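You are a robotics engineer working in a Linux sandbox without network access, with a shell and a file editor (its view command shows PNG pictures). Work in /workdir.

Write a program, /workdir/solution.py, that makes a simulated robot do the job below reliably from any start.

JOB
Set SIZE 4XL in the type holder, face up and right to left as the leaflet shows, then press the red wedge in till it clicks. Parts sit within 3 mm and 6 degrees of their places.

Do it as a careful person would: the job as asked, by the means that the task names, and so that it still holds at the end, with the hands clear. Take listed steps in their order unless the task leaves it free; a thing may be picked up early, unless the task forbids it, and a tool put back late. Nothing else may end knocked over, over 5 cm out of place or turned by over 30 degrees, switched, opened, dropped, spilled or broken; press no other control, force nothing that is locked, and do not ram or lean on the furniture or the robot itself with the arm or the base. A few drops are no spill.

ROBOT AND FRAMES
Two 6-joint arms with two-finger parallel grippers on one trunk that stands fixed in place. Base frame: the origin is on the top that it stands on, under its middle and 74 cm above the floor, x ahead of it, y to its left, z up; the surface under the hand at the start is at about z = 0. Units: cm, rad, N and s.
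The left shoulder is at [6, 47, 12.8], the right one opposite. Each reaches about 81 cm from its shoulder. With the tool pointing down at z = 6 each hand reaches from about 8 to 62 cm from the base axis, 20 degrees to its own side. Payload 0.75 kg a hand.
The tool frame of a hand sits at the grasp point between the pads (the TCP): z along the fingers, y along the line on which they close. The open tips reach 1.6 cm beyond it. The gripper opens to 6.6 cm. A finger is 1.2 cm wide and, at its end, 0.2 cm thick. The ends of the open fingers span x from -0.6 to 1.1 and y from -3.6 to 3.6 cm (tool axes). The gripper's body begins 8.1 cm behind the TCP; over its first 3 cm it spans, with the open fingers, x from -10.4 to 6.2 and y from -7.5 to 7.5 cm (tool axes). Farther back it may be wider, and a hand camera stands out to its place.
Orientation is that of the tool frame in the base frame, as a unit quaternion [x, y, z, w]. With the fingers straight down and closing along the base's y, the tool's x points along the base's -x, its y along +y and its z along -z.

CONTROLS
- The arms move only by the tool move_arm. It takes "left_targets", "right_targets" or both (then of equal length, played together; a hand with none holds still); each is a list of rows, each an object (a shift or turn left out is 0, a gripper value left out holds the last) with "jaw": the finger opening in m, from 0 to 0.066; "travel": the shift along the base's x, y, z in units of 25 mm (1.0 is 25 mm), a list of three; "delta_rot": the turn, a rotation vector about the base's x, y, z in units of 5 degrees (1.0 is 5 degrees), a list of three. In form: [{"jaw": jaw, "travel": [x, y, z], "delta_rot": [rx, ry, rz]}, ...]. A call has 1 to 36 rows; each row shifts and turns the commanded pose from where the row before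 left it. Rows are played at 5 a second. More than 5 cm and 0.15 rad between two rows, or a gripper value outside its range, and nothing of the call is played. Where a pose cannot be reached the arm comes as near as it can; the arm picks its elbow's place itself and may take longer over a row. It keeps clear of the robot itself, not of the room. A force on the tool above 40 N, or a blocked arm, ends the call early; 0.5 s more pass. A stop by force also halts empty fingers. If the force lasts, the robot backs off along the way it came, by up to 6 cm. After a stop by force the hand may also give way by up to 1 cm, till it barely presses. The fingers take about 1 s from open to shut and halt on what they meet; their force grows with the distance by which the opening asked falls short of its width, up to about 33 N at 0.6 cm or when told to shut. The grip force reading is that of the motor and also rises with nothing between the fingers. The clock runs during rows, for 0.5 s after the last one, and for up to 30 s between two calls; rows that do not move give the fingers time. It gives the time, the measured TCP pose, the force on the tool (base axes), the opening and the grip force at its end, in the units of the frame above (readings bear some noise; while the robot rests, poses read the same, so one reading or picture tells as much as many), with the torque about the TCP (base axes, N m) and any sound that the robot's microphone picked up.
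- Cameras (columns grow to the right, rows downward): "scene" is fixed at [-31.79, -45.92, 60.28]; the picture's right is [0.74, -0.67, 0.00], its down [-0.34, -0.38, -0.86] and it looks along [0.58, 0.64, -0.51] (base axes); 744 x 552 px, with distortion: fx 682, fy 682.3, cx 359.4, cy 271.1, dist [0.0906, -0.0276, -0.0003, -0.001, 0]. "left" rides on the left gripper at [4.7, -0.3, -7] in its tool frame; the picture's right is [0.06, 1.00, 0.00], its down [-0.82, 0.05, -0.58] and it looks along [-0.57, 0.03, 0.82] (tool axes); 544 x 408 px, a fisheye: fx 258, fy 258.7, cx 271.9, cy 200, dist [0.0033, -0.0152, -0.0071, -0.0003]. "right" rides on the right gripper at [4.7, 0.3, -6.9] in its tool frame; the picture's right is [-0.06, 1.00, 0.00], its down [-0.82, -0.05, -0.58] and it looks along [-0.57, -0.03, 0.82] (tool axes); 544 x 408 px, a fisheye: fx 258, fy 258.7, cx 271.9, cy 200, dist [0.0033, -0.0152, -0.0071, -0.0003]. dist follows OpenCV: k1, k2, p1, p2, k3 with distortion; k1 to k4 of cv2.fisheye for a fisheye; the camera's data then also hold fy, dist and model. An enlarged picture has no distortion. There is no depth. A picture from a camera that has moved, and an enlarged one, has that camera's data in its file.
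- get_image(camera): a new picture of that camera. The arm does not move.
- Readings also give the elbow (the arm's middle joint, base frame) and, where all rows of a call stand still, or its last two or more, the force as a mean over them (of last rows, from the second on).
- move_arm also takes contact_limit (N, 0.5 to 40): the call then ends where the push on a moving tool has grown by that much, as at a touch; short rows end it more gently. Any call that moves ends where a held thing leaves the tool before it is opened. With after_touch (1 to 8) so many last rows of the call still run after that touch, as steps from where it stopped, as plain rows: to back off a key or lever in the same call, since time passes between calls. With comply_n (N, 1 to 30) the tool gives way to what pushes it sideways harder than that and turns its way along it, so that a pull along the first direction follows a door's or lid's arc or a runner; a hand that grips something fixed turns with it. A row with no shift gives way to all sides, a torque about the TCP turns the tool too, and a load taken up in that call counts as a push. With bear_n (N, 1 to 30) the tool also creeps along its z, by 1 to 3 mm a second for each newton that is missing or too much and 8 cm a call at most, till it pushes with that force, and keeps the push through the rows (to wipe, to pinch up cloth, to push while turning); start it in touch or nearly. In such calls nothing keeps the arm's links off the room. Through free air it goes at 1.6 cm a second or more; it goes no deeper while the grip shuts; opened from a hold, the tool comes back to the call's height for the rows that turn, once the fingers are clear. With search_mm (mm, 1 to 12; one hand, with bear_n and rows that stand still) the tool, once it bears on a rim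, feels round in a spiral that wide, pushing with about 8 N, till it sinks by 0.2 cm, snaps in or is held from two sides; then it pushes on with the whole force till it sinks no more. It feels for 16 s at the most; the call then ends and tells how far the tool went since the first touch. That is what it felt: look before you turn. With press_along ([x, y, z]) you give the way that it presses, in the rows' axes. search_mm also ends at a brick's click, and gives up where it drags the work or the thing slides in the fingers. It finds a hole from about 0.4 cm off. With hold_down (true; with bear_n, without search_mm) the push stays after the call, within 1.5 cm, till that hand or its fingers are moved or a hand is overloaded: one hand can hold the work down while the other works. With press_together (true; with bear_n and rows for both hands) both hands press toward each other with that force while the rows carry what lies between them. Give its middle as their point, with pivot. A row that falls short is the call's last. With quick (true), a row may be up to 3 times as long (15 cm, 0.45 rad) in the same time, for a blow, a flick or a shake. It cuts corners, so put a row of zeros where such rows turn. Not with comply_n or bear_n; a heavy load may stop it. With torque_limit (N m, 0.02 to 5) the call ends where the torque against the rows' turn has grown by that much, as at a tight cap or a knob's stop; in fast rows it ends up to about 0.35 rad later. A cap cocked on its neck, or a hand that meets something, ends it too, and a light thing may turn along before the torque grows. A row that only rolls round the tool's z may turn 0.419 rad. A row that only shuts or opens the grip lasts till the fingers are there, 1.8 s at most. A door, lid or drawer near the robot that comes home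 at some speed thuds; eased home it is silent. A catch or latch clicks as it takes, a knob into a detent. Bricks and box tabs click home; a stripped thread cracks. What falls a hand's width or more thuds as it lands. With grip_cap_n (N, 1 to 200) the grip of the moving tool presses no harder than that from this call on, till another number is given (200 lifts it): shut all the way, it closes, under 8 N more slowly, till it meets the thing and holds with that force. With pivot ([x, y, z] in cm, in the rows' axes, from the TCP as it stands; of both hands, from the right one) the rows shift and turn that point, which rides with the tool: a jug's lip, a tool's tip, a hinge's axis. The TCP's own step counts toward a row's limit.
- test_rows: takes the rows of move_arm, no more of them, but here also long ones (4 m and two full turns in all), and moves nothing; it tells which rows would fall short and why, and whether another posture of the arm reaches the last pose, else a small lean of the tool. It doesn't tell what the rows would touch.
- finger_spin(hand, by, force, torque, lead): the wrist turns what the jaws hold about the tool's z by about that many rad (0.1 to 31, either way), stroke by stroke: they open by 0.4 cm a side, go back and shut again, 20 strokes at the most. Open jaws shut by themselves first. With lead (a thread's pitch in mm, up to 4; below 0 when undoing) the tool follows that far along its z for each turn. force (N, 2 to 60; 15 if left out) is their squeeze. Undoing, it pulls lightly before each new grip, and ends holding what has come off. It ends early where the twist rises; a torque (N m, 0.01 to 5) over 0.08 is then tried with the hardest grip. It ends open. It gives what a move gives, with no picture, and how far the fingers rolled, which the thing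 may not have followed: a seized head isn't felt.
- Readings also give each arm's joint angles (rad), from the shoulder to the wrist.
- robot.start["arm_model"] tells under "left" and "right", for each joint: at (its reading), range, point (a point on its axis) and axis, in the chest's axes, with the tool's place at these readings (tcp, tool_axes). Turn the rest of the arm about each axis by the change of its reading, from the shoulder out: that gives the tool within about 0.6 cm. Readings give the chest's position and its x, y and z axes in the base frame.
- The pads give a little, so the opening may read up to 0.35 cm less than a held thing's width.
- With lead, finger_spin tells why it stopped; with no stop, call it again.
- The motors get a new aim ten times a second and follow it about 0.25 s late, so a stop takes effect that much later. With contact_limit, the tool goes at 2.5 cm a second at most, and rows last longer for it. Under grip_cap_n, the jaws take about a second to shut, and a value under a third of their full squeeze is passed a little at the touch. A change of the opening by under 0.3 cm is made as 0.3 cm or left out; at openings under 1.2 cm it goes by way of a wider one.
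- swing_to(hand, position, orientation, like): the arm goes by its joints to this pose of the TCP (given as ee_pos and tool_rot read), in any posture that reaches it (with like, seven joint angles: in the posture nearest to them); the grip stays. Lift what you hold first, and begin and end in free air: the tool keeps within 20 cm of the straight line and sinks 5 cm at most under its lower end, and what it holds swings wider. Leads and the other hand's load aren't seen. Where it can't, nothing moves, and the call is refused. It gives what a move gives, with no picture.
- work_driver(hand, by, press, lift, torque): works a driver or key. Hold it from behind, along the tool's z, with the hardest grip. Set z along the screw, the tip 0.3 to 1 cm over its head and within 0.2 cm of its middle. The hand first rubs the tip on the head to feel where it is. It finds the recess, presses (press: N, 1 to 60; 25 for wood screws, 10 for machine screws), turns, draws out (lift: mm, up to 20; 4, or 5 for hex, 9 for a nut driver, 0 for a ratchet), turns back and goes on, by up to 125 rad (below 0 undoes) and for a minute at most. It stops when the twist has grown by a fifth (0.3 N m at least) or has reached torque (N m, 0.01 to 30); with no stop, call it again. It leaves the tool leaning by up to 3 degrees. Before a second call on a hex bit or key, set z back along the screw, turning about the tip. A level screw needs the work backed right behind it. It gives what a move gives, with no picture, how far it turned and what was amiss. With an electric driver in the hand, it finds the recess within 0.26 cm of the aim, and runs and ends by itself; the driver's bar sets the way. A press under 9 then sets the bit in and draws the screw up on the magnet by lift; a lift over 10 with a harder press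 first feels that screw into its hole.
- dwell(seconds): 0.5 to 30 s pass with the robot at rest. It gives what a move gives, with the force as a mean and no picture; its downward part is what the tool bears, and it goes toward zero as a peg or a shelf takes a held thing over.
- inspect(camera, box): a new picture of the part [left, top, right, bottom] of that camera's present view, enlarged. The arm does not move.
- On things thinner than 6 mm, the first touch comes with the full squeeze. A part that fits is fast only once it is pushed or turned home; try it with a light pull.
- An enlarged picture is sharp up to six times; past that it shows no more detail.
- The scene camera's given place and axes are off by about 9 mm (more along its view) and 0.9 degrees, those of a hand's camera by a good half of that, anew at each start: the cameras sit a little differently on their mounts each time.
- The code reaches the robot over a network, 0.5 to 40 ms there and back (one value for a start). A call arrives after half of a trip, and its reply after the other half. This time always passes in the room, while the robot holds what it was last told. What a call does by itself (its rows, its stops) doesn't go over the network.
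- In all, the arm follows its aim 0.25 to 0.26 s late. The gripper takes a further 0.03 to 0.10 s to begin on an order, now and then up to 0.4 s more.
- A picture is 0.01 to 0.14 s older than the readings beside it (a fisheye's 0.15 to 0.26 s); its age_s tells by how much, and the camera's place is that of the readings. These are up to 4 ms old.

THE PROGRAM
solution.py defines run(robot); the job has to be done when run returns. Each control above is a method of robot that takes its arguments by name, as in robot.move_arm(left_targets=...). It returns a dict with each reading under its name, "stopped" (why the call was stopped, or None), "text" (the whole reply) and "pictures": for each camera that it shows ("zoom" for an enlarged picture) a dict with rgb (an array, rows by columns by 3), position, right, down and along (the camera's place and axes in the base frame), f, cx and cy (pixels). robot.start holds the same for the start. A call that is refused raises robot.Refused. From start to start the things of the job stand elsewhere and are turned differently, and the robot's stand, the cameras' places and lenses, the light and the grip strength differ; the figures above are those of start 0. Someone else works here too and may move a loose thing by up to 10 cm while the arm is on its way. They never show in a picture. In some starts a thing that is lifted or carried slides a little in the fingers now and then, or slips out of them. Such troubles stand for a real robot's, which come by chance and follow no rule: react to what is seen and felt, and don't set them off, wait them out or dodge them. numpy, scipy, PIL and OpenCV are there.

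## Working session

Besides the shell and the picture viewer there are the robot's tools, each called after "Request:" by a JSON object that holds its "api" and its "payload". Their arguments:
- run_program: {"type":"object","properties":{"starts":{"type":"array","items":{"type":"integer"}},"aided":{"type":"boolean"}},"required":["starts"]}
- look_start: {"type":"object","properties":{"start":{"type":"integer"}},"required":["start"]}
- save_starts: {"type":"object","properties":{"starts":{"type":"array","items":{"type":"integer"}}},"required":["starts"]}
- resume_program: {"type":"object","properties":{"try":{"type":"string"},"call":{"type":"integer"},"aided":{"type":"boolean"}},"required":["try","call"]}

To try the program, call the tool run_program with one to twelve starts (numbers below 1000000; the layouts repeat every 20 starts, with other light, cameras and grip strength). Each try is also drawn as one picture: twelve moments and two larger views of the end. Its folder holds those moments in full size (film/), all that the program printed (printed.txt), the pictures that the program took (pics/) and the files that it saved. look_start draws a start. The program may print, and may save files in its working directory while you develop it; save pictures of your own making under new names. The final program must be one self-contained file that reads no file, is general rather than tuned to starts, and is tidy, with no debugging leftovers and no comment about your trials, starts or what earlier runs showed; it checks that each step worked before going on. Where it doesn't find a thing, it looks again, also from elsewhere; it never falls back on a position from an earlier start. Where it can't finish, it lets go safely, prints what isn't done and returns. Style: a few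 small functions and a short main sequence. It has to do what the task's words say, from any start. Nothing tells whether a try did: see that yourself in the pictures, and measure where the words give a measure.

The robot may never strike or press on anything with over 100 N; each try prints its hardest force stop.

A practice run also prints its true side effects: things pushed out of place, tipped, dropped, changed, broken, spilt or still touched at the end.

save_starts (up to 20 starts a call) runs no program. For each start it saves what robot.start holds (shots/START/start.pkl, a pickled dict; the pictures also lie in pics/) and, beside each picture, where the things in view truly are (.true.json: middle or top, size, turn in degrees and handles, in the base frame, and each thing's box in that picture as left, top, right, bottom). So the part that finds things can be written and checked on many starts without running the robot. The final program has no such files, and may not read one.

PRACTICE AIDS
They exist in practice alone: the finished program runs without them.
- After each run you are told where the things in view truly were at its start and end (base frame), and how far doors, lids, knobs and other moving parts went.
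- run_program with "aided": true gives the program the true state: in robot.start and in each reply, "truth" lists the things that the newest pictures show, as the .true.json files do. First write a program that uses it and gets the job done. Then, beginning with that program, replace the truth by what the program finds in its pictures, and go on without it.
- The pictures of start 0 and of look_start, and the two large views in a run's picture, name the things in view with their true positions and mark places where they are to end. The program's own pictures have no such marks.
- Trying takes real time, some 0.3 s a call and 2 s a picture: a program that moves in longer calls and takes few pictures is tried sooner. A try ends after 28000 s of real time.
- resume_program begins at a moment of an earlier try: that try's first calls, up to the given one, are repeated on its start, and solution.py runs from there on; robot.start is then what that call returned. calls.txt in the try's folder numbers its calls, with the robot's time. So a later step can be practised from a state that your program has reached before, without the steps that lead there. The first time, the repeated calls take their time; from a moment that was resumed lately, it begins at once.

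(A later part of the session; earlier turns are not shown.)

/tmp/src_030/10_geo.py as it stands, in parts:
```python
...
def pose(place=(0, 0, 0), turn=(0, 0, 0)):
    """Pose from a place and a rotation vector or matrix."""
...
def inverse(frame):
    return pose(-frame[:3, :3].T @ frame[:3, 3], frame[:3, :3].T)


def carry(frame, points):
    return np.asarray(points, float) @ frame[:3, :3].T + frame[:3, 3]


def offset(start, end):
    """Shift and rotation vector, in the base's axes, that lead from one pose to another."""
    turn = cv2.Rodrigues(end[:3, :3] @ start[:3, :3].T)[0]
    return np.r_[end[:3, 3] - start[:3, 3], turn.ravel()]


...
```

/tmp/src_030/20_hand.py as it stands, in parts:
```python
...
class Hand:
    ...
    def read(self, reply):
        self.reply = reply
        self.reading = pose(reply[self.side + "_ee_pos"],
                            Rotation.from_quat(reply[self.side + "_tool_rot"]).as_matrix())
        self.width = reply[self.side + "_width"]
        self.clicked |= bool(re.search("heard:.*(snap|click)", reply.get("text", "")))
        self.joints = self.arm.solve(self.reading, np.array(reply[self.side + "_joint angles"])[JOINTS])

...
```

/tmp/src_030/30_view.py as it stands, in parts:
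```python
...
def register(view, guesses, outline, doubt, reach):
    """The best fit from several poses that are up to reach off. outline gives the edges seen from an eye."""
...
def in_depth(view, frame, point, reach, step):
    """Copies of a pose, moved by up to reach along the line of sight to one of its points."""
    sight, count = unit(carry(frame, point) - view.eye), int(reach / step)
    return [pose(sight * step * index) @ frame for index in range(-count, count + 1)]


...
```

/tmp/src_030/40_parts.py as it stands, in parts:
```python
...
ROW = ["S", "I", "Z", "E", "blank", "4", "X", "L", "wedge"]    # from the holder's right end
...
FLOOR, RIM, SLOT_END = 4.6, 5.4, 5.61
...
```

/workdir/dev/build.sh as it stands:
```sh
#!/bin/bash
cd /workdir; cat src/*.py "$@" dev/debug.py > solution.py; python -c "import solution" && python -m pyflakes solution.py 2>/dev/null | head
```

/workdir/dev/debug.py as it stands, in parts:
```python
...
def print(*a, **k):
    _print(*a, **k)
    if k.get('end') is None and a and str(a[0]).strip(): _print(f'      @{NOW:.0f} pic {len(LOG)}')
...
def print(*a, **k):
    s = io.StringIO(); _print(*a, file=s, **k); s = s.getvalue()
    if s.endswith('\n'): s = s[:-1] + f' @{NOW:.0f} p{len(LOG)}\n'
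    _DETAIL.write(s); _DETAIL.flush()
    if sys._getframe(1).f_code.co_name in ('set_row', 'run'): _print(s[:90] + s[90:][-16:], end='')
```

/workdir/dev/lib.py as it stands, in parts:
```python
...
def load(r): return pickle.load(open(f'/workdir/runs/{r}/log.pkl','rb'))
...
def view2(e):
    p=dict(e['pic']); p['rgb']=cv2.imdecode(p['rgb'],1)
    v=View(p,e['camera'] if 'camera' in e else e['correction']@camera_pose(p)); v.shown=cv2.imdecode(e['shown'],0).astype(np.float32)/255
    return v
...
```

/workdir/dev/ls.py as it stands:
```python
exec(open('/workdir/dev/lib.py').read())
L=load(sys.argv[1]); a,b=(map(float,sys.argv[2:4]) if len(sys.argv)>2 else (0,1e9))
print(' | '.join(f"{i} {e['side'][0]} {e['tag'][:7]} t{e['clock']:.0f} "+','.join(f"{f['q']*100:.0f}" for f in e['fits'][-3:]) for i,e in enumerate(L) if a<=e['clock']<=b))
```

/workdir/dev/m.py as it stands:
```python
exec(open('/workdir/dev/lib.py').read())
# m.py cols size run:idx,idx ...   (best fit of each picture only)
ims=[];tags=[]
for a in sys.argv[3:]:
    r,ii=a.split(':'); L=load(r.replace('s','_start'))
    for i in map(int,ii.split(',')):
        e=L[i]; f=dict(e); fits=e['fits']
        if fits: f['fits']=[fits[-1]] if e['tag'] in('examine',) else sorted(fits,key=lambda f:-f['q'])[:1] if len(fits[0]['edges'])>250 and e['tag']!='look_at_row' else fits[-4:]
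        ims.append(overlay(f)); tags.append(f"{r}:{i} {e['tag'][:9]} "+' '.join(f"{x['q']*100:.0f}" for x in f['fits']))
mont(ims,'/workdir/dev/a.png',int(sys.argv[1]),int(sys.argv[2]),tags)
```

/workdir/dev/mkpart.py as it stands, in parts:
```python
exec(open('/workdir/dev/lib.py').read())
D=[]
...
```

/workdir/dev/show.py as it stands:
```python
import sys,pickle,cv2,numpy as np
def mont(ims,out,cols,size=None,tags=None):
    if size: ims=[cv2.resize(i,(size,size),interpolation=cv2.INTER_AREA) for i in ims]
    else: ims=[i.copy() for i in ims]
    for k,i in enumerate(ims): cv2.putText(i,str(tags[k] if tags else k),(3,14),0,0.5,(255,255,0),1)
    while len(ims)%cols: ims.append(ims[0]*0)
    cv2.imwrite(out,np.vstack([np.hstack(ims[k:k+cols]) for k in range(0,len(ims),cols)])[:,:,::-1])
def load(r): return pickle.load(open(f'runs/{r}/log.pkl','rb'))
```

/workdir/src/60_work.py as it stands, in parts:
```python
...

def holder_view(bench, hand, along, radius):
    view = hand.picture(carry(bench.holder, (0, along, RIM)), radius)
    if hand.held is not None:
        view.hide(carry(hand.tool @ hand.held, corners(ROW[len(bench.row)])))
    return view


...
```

```bash
cd /workdir; export OMP_NUM_THREADS=1; python dev/ls.py 031_start4 370 420; python dev/ls.py 031_start9 345 385; python dev/ls.py 031_start7 745 790
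```

```text
65 r examine t375  | 66 r examine t375 91,93 | 67 l examine t386 87,90 | 68 l examine t386 88,77 | 69 l measure t391 94 | 70 l measure t395 79,80,79 | 71 l examine t403 81,81,84 | 72 l examine t403 71,62 | 73 l measure t406 97 | 74 l measure t411 86 | 75 l measure t412 94 | 76 l measure t415 94 | 77 l holder_ t420 98,97
67 l look_at t351 100,99,100 | 68 l examine t358 99,99 | 69 l examine t358 91,84 | 70 l measure t362 25,98 | 71 l measure t367 96 | 72 l examine t375 99,99 | 73 l examine t375 92,82
133 r examine t754 97 | 134 r examine t754 84,66 | 135 r measure t764 92 | 136 r measure t766 81,86 | 137 r measure t769 79,83,80 | 138 r examine t777 98 | 139 r examine t777 86,56 | 140 r measure t787 64,96
```

```bash
cd /workdir; export OMP_NUM_THREADS=1; python dev/m.py 3 500 031s4:69,70,73 031s9:70,71,72 031s7:135,137,138
```

```text
(no output)
```

View /workdir/dev/a.png

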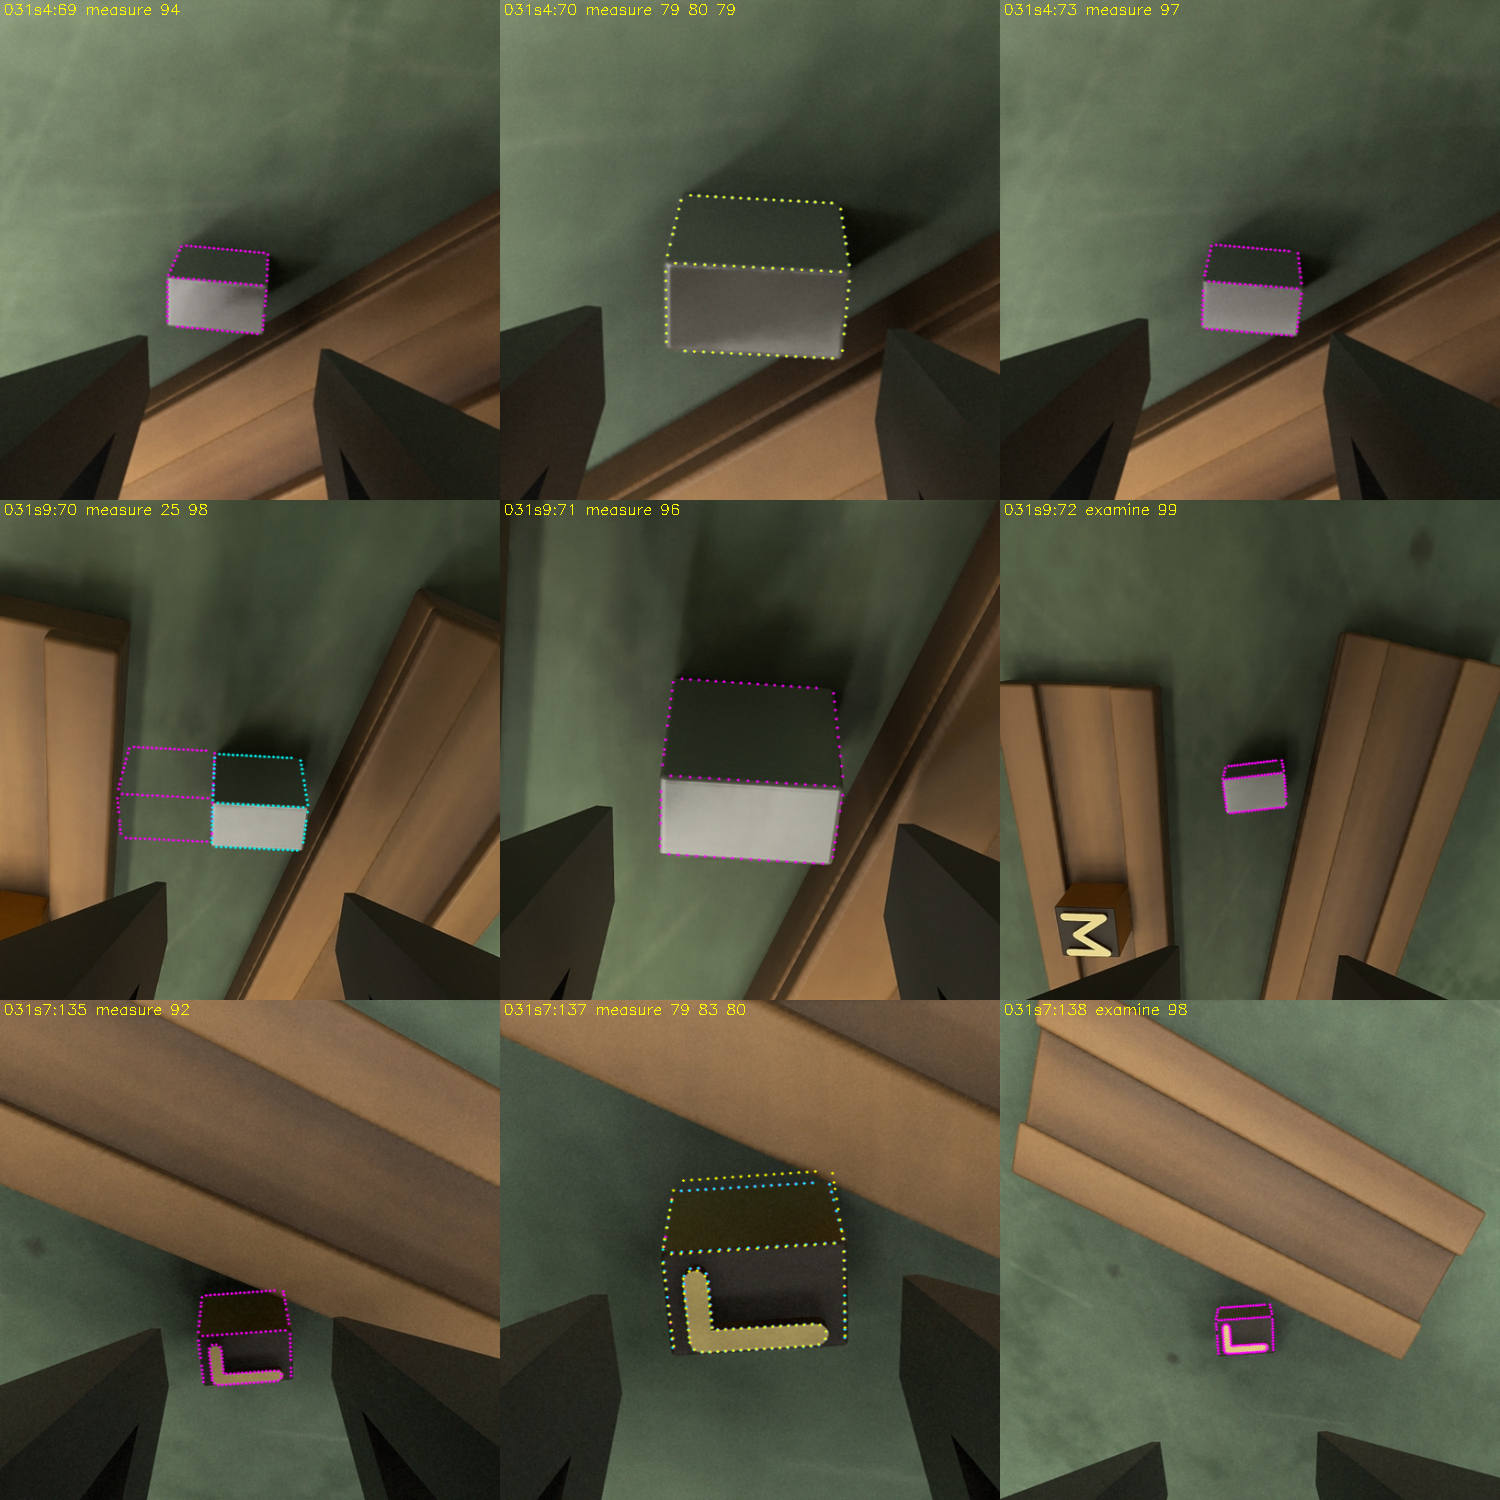

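```bash
cd /workdir; export OMP_NUM_THREADS=1; grep -n -A1 "not where\|not show" runs/031_start{7,11,2}/detail.txt | cut -c1-250; python dev/m.py 3 500 031s7:42,44,45 031s11:17,19,20 031s2:139,140,143
```

```text
runs/031_start7/detail.txt:5:Z: it is not where it was @251 p45
runs/031_start7/detail.txt-6- miss [-0.   -0.05  0.07]
--
runs/031_start11/detail.txt:1:S: it is not where it was @106 p20
runs/031_start11/detail.txt-2- miss [-0.09  0.01 -0.02]
--
runs/031_start2/detail.txt:18:wedge left steps 0 tip [0.   0.04 1.4 ] z [-0. -0. -1.] cam 1.0 H1.00 s54 s43 [-0.15  0.09  0.07] s41 [-0.11  0.03  0.11] s43 [0.05 0.09 0.12] rim [0.05 0.09 1.52] down [-0.15 -0.08  0.84] s45wedge: the slot does not sho
runs/031_start2/detail.txt-19-
```

View /workdir/dev/a.png

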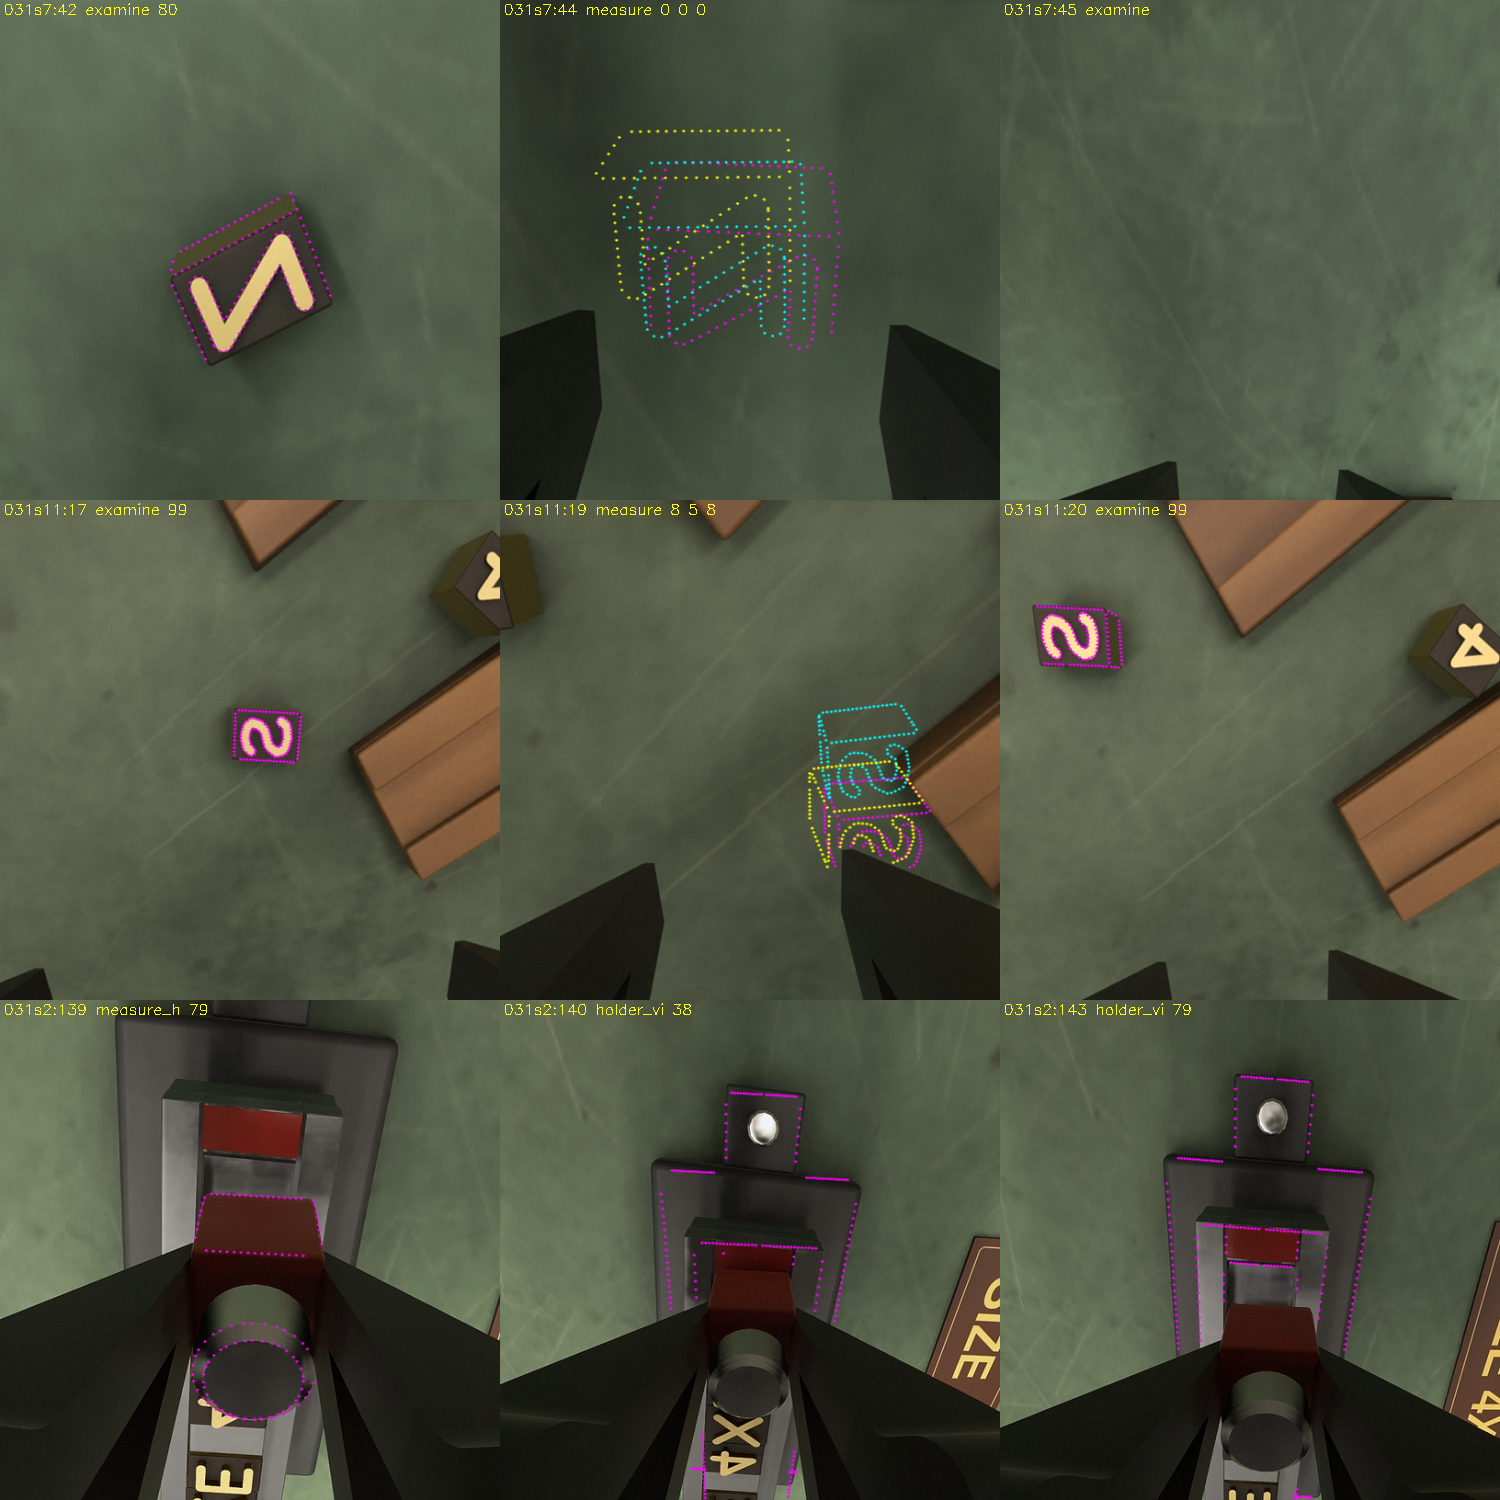

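```bash
cd /workdir; export OMP_NUM_THREADS=1; python dev/ls.py 031_start2 690 790; sed -n 18,21p runs/031_start2/detail.txt;  python dev/m.py 3 500 031s2:129,130,132,134,142,145
```

```text
129 l holder_ t694 98,100 | 130 l holder_ t698 54 | 131 l measure t698 81 | 132 l holder_ t709 43 | 133 l measure t709 80 | 134 l holder_ t716 41 | 135 l measure t716 77,78 | 136 l holder_ t724 43 | 137 l measure t724 81 | 138 l holder_ t741 45 | 139 l measure t741 79 | 140 l holder_ t748 38 | 141 l measure t753 81 | 142 l holder_ t754 99,99 | 143 l holder_ t758 79 | 144 l measure t758 77,78 | 145 l holder_ t764 73 | 146 l measure t764 78,78 | 147 l look_at t785 100,96,97
wedge left steps 0 tip [0.   0.04 1.4 ] z [-0. -0. -1.] cam 1.0 H1.00 s54 s43 [-0.15  0.09  0.07] s41 [-0.11  0.03  0.11] s43 [0.05 0.09 0.12] rim [0.05 0.09 1.52] down [-0.15 -0.08  0.84] s45wedge: the slot does not show clearly @748 p141

wedge left steps 0 tip [0.   0.01 1.37] z [ 0.   -0.02 -1.  ] cam 1.0 H0.99 s79 s73 [ 0.03  0.06 -0.04] down [-0.    0.06  0.27] slid [-0.01  0.06  0.27] down [-0.01  0.06  0.27] H0.99 S100 [-0.07 -0.14 -0.06] I100 [-0.02 -0.12 -0.02] Z99 [-0.05 -0.11 -0.02] E100 -0.10 497 -0.07 X100 -0.05 L96 -0.04 w97 0.02 @785 p148
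The row is set and the wedge has clicked. @795 p148
```

View /workdir/dev/a.png

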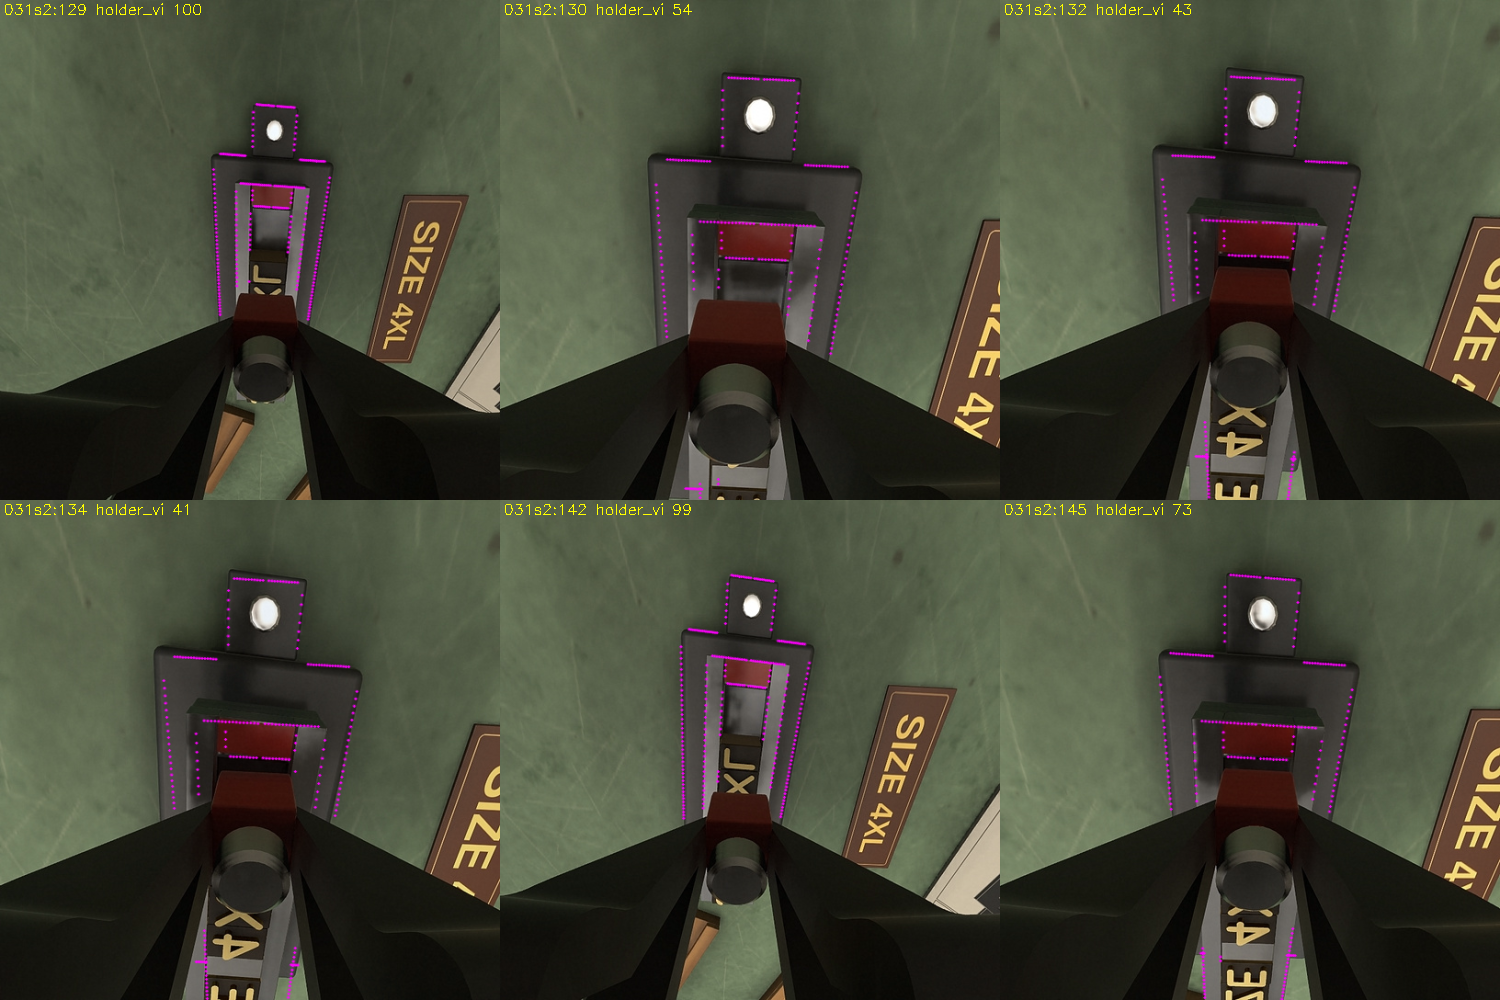

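```bash
cd /workdir; export OMP_NUM_THREADS=1; cat > dev/t_slot.py <<'E'
exec(open('/workdir/dev/lib.py').read())
for run in sys.argv[1:]:
    L=load(run); out=[]
    for i,e in enumerate(L[:-1]):
        if e['tag']=='holder_view' and len(e['fits'])>1 and L[i+1]['tag']=='holder_view':
            n=L[i+1]; v=view2(n); H=n['holder']; row=n['row']
            jump=offset(e['holder'],H)[:3]
            dist=np.linalg.norm(carry(H,(0,0,RIM))-e['camera'][:3,3]); 
            ol=functools.partial(holder_outline,row=row)
            a=n['fits'][0]
            pt=carry(inverse(H),n['point'])
            sight=carry(inverse(v.camera)@H,(0,0,RIM))
            # point on the rim the camera looks at
            ax=inverse(H)@v.camera; s=(RIM-ax[2,3])/ax[2,2]; P=ax[:3,3]+s*ax[:3,2]
            res=[]
            for g in in_depth(v,a['frame'],P,1.0,0.25):
                m=register(v,[g@pose((x,0,0)) for x in(-.08,0,.08)],ol,(.3,.003,.15,.0003,.015,.03),0)
                res.append((m.share,(inverse(a['frame'])@m.frame)[:3,3]))
            b=max(res,key=lambda r:r[0])
            print(run[2:].replace('_start','s'),i,ROW[len(row)][:2].ljust(2),e['side'][0],'jump',jump.round(1),f'h{e["camera"][2,3]-H[2,3]:.0f}',f"q {a['q']*100:.0f} -> {b[0]*100:.0f}",b[1].round(2))
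E
python dev/t_slot.py 031_start2 031_start4 031_start7 031_start9 031_start10 031_start11
```

```text
1s2 23 S  r jump [-1.5  1.4 -0.2] h21 q 77 -> 80 [ 0.07  0.15 -0.29]
1s2 36 I  l jump [ 0.4 -1.3  0. ] h19 q 78 -> 85 [-0.1  -0.2  -0.07]
1s2 48 Z  r jump [0.4 1.6 0.2] h21 q 69 -> 77 [0.13 0.14 0.06]
1s2 60 E  l jump [ 0.3 -1.  -0.1] h21 q 98 -> 99 [-0.    0.53  0.02]
1s2 74 bl l jump [ 0.3 -0.   0.1] h20 q 94 -> 96 [0. 0. 0.]
1s2 86 4  r jump [0.5 0.7 0.1] h21 q 73 -> 75 [ 0.   -0.    0.01]
1s2 98 X  l jump [-0.2 -0.7 -0.4] h22 q 76 -> 76 [ 0.   -0.    0.01]
1s2 113 L  r jump [0.2 1.6 0.6] h20 q 79 -> 84 [-0.06  0.35 -0.26]
1s2 129 we l jump [ 0.5 -1.2 -0.9] h22 q 54 -> 71 [-0.14  0.14  0.5 ]
1s2 142 we l jump [-0.3  0.2  0.7] h21 q 79 -> 79 [0.01 0.   0.01]
1s4 23 S  r jump [-0.  -0.4 -0.1] h21 q 77 -> 76 [-0.  0.  0.]
1s4 35 I  l jump [-0.1  0.7  0.3] h21 q 79 -> 75 [0.   0.   0.04]
1s4 47 Z  r jump [ 0.3 -0.7 -0.4] h21 q 80 -> 77 [ 0.01 -0.    0.01]
1s4 59 E  l jump [-0.4 -0.1  0.2] h20 q 92 -> 93 [-0. -0.  0.]
1s4 77 bl l jump [-0.2  0.  -0. ] h22 q 84 -> 85 [-0.   -0.15 -0.01]
1s4 89 4  r jump [-0.3 -0.  -0.1] h21 q 77 -> 87 [-0.05  0.36 -0.24]
1s4 101 X  l jump [0.3 0.1 0.3] h21 q 75 -> 75 [-0.    0.   -0.01]
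1s4 116 L  r jump [-0.5 -0.4 -0.4] h20 q 76 -> 78 [ 0.   -0.    0.01]
1s4 130 we l jump [0.3 0.1 0.2] h21 q 77 -> 76 [ 0.  0. -0.]
1s7 23 S  r jump [-0.6  0.7 -0.3] h21 q 82 -> 87 [ 0.01 -0.    0.01]
1s7 35 I  l jump [-0.4  0.8 -0.1] h21 q 70 -> 70 [-0.01  0.    0.01]
1s7 55 Z  l jump [ 0.4 -1.3  0. ] h20 q 85 -> 87 [ 0.01 -0.35 -0.04]
1s7 67 E  l jump [ 0.5 -0.  -0.1] h21 q 94 -> 93 [ 0.   -0.   -0.01]
1s7 101 bl l jump [-0.   0.9 -0. ] h21 q 90 -> 91 [ 0.  0. -0.]
1s7 113 4  r jump [-0.2  0.2 -0.4] h20 q 88 -> 83 [ 0.01 -0.    0.04]
1s7 126 X  l jump [ 0.1 -0.2 -0.2] h21 q 74 -> 76 [0.   0.   0.03]
1s7 154 L  l jump [ 0.2 -0.  -0.1] h21 q 66 -> 69 [ 0.   -0.    0.01]
1s7 168 we l jump [ 0.1 -0.1 -0.1] h21 q 86 -> 85 [0.   0.   0.01]
1s9 23 S  r jump [-0.3  1.7  0. ] h21 q 81 -> 87 [-0.06 -0.14  0.2 ]
1s9 38 I  r jump [ 0.6 -0.1  0.5] h18 q 78 -> 78 [-0.  0. -0.]
1s9 50 Z  r jump [ 0.2  0.1 -0.1] h21 q 87 -> 87 [ 0. -0. -0.]
1s9 62 E  l jump [ 0.4 -0.8  0.3] h20 q 96 -> 98 [0.   0.18 0.02]
1s9 78 bl l jump [-0.1  0.7 -0.1] h22 q 89 -> 83 [ 0.06 -0.11  0.16]
1s9 90 4  r jump [-0.6 -0.8 -0.3] h21 q 95 -> 95 [-0.  0.  0.]
1s9 102 X  l jump [ 0.2 -0.1  0.2] h21 q 93 -> 94 [0.   0.   0.01]
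1s9 118 L  r jump [ 0.2  0.9 -0.5] h22 q 98 -> 97 [-0. -0. -0.]
1s9 137 we l jump [ 0.4 -0.8  0.2] h21 q 84 -> 85 [ 0.   -0.    0.01]
1s10 23 S  r jump [-0.3  0.9  0.3] h21 q 81 -> 82 [-0.  0. -0.]
1s10 36 I  l jump [-0.1 -0.2 -0.4] h22 q 92 -> 93 [-0.  0. -0.]
1s10 48 Z  r jump [0.2 0.2 0.4] h21 q 84 -> 84 [ 0.  0. -0.]
1s10 60 E  l jump [-0.1 -0.2 -0.5] h22 q 80 -> 79 [-0.  0.  0.]
1s10 72 bl l jump [-0.1 -0.  -0. ] h22 q 91 -> 91 [-0.  0.  0.]
1s10 84 4  r jump [ 0.1 -0.7  0.2] h21 q 69 -> 78 [-0.15 -0.14 -0.06]
1s10 96 X  l jump [-0.7 -0.2 -0.4] h22 q 70 -> 72 [-0.07  0.    0.14]
1s10 109 L  r jump [0.2 0.2 0.2] h21 q 81 -> 86 [ 0. -0. -0.]
1s10 124 we l jump [ 0.1 -0.2 -0.5] h22 q 69 -> 66 [-0.02  0.   -0.1 ]
1s11 26 S  r jump [0.2 0.8 0.6] h21 q 96 -> 97 [ 0. -0.  0.]
1s11 38 I  l jump [-0.4 -0.8 -0.1] h19 q 81 -> 88 [-0.   -0.4  -0.02]
1s11 50 Z  r jump [0.5 1.4 0.2] h21 q 75 -> 77 [-0.13  0.29 -0.08]
1s11 64 E  l jump [-0.2 -0.9 -0.2] h20 q 95 -> 98 [0. 0. 0.]
1s11 78 bl l jump [ 0.2 -0.1 -0. ] h20 q 79 -> 85 [-0.   -0.18 -0.01]
1s11 93 4  r jump [ 0.5  0.6 -0. ] h22 q 69 -> 73 [-0.   -0.14 -0.07]
1s11 105 X  l jump [-0.8 -0.6 -0.3] h21 q 70 -> 82 [ 0.   -0.14 -0.02]
1s11 118 L  r jump [0.2 1.3 0.5] h20 q 79 -> 79 [ 0.06  0.7  -0.23]
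1s11 132 we l jump [-0.8 -1.5 -0.1] h22 q 63 -> 69 [-0.02  0.   -0.  ]
```

```bash
cd /workdir; bash dev/build.sh; cmp <(cat src/*.py dev/debug.py) solution.py
```

```text
(no output)
```

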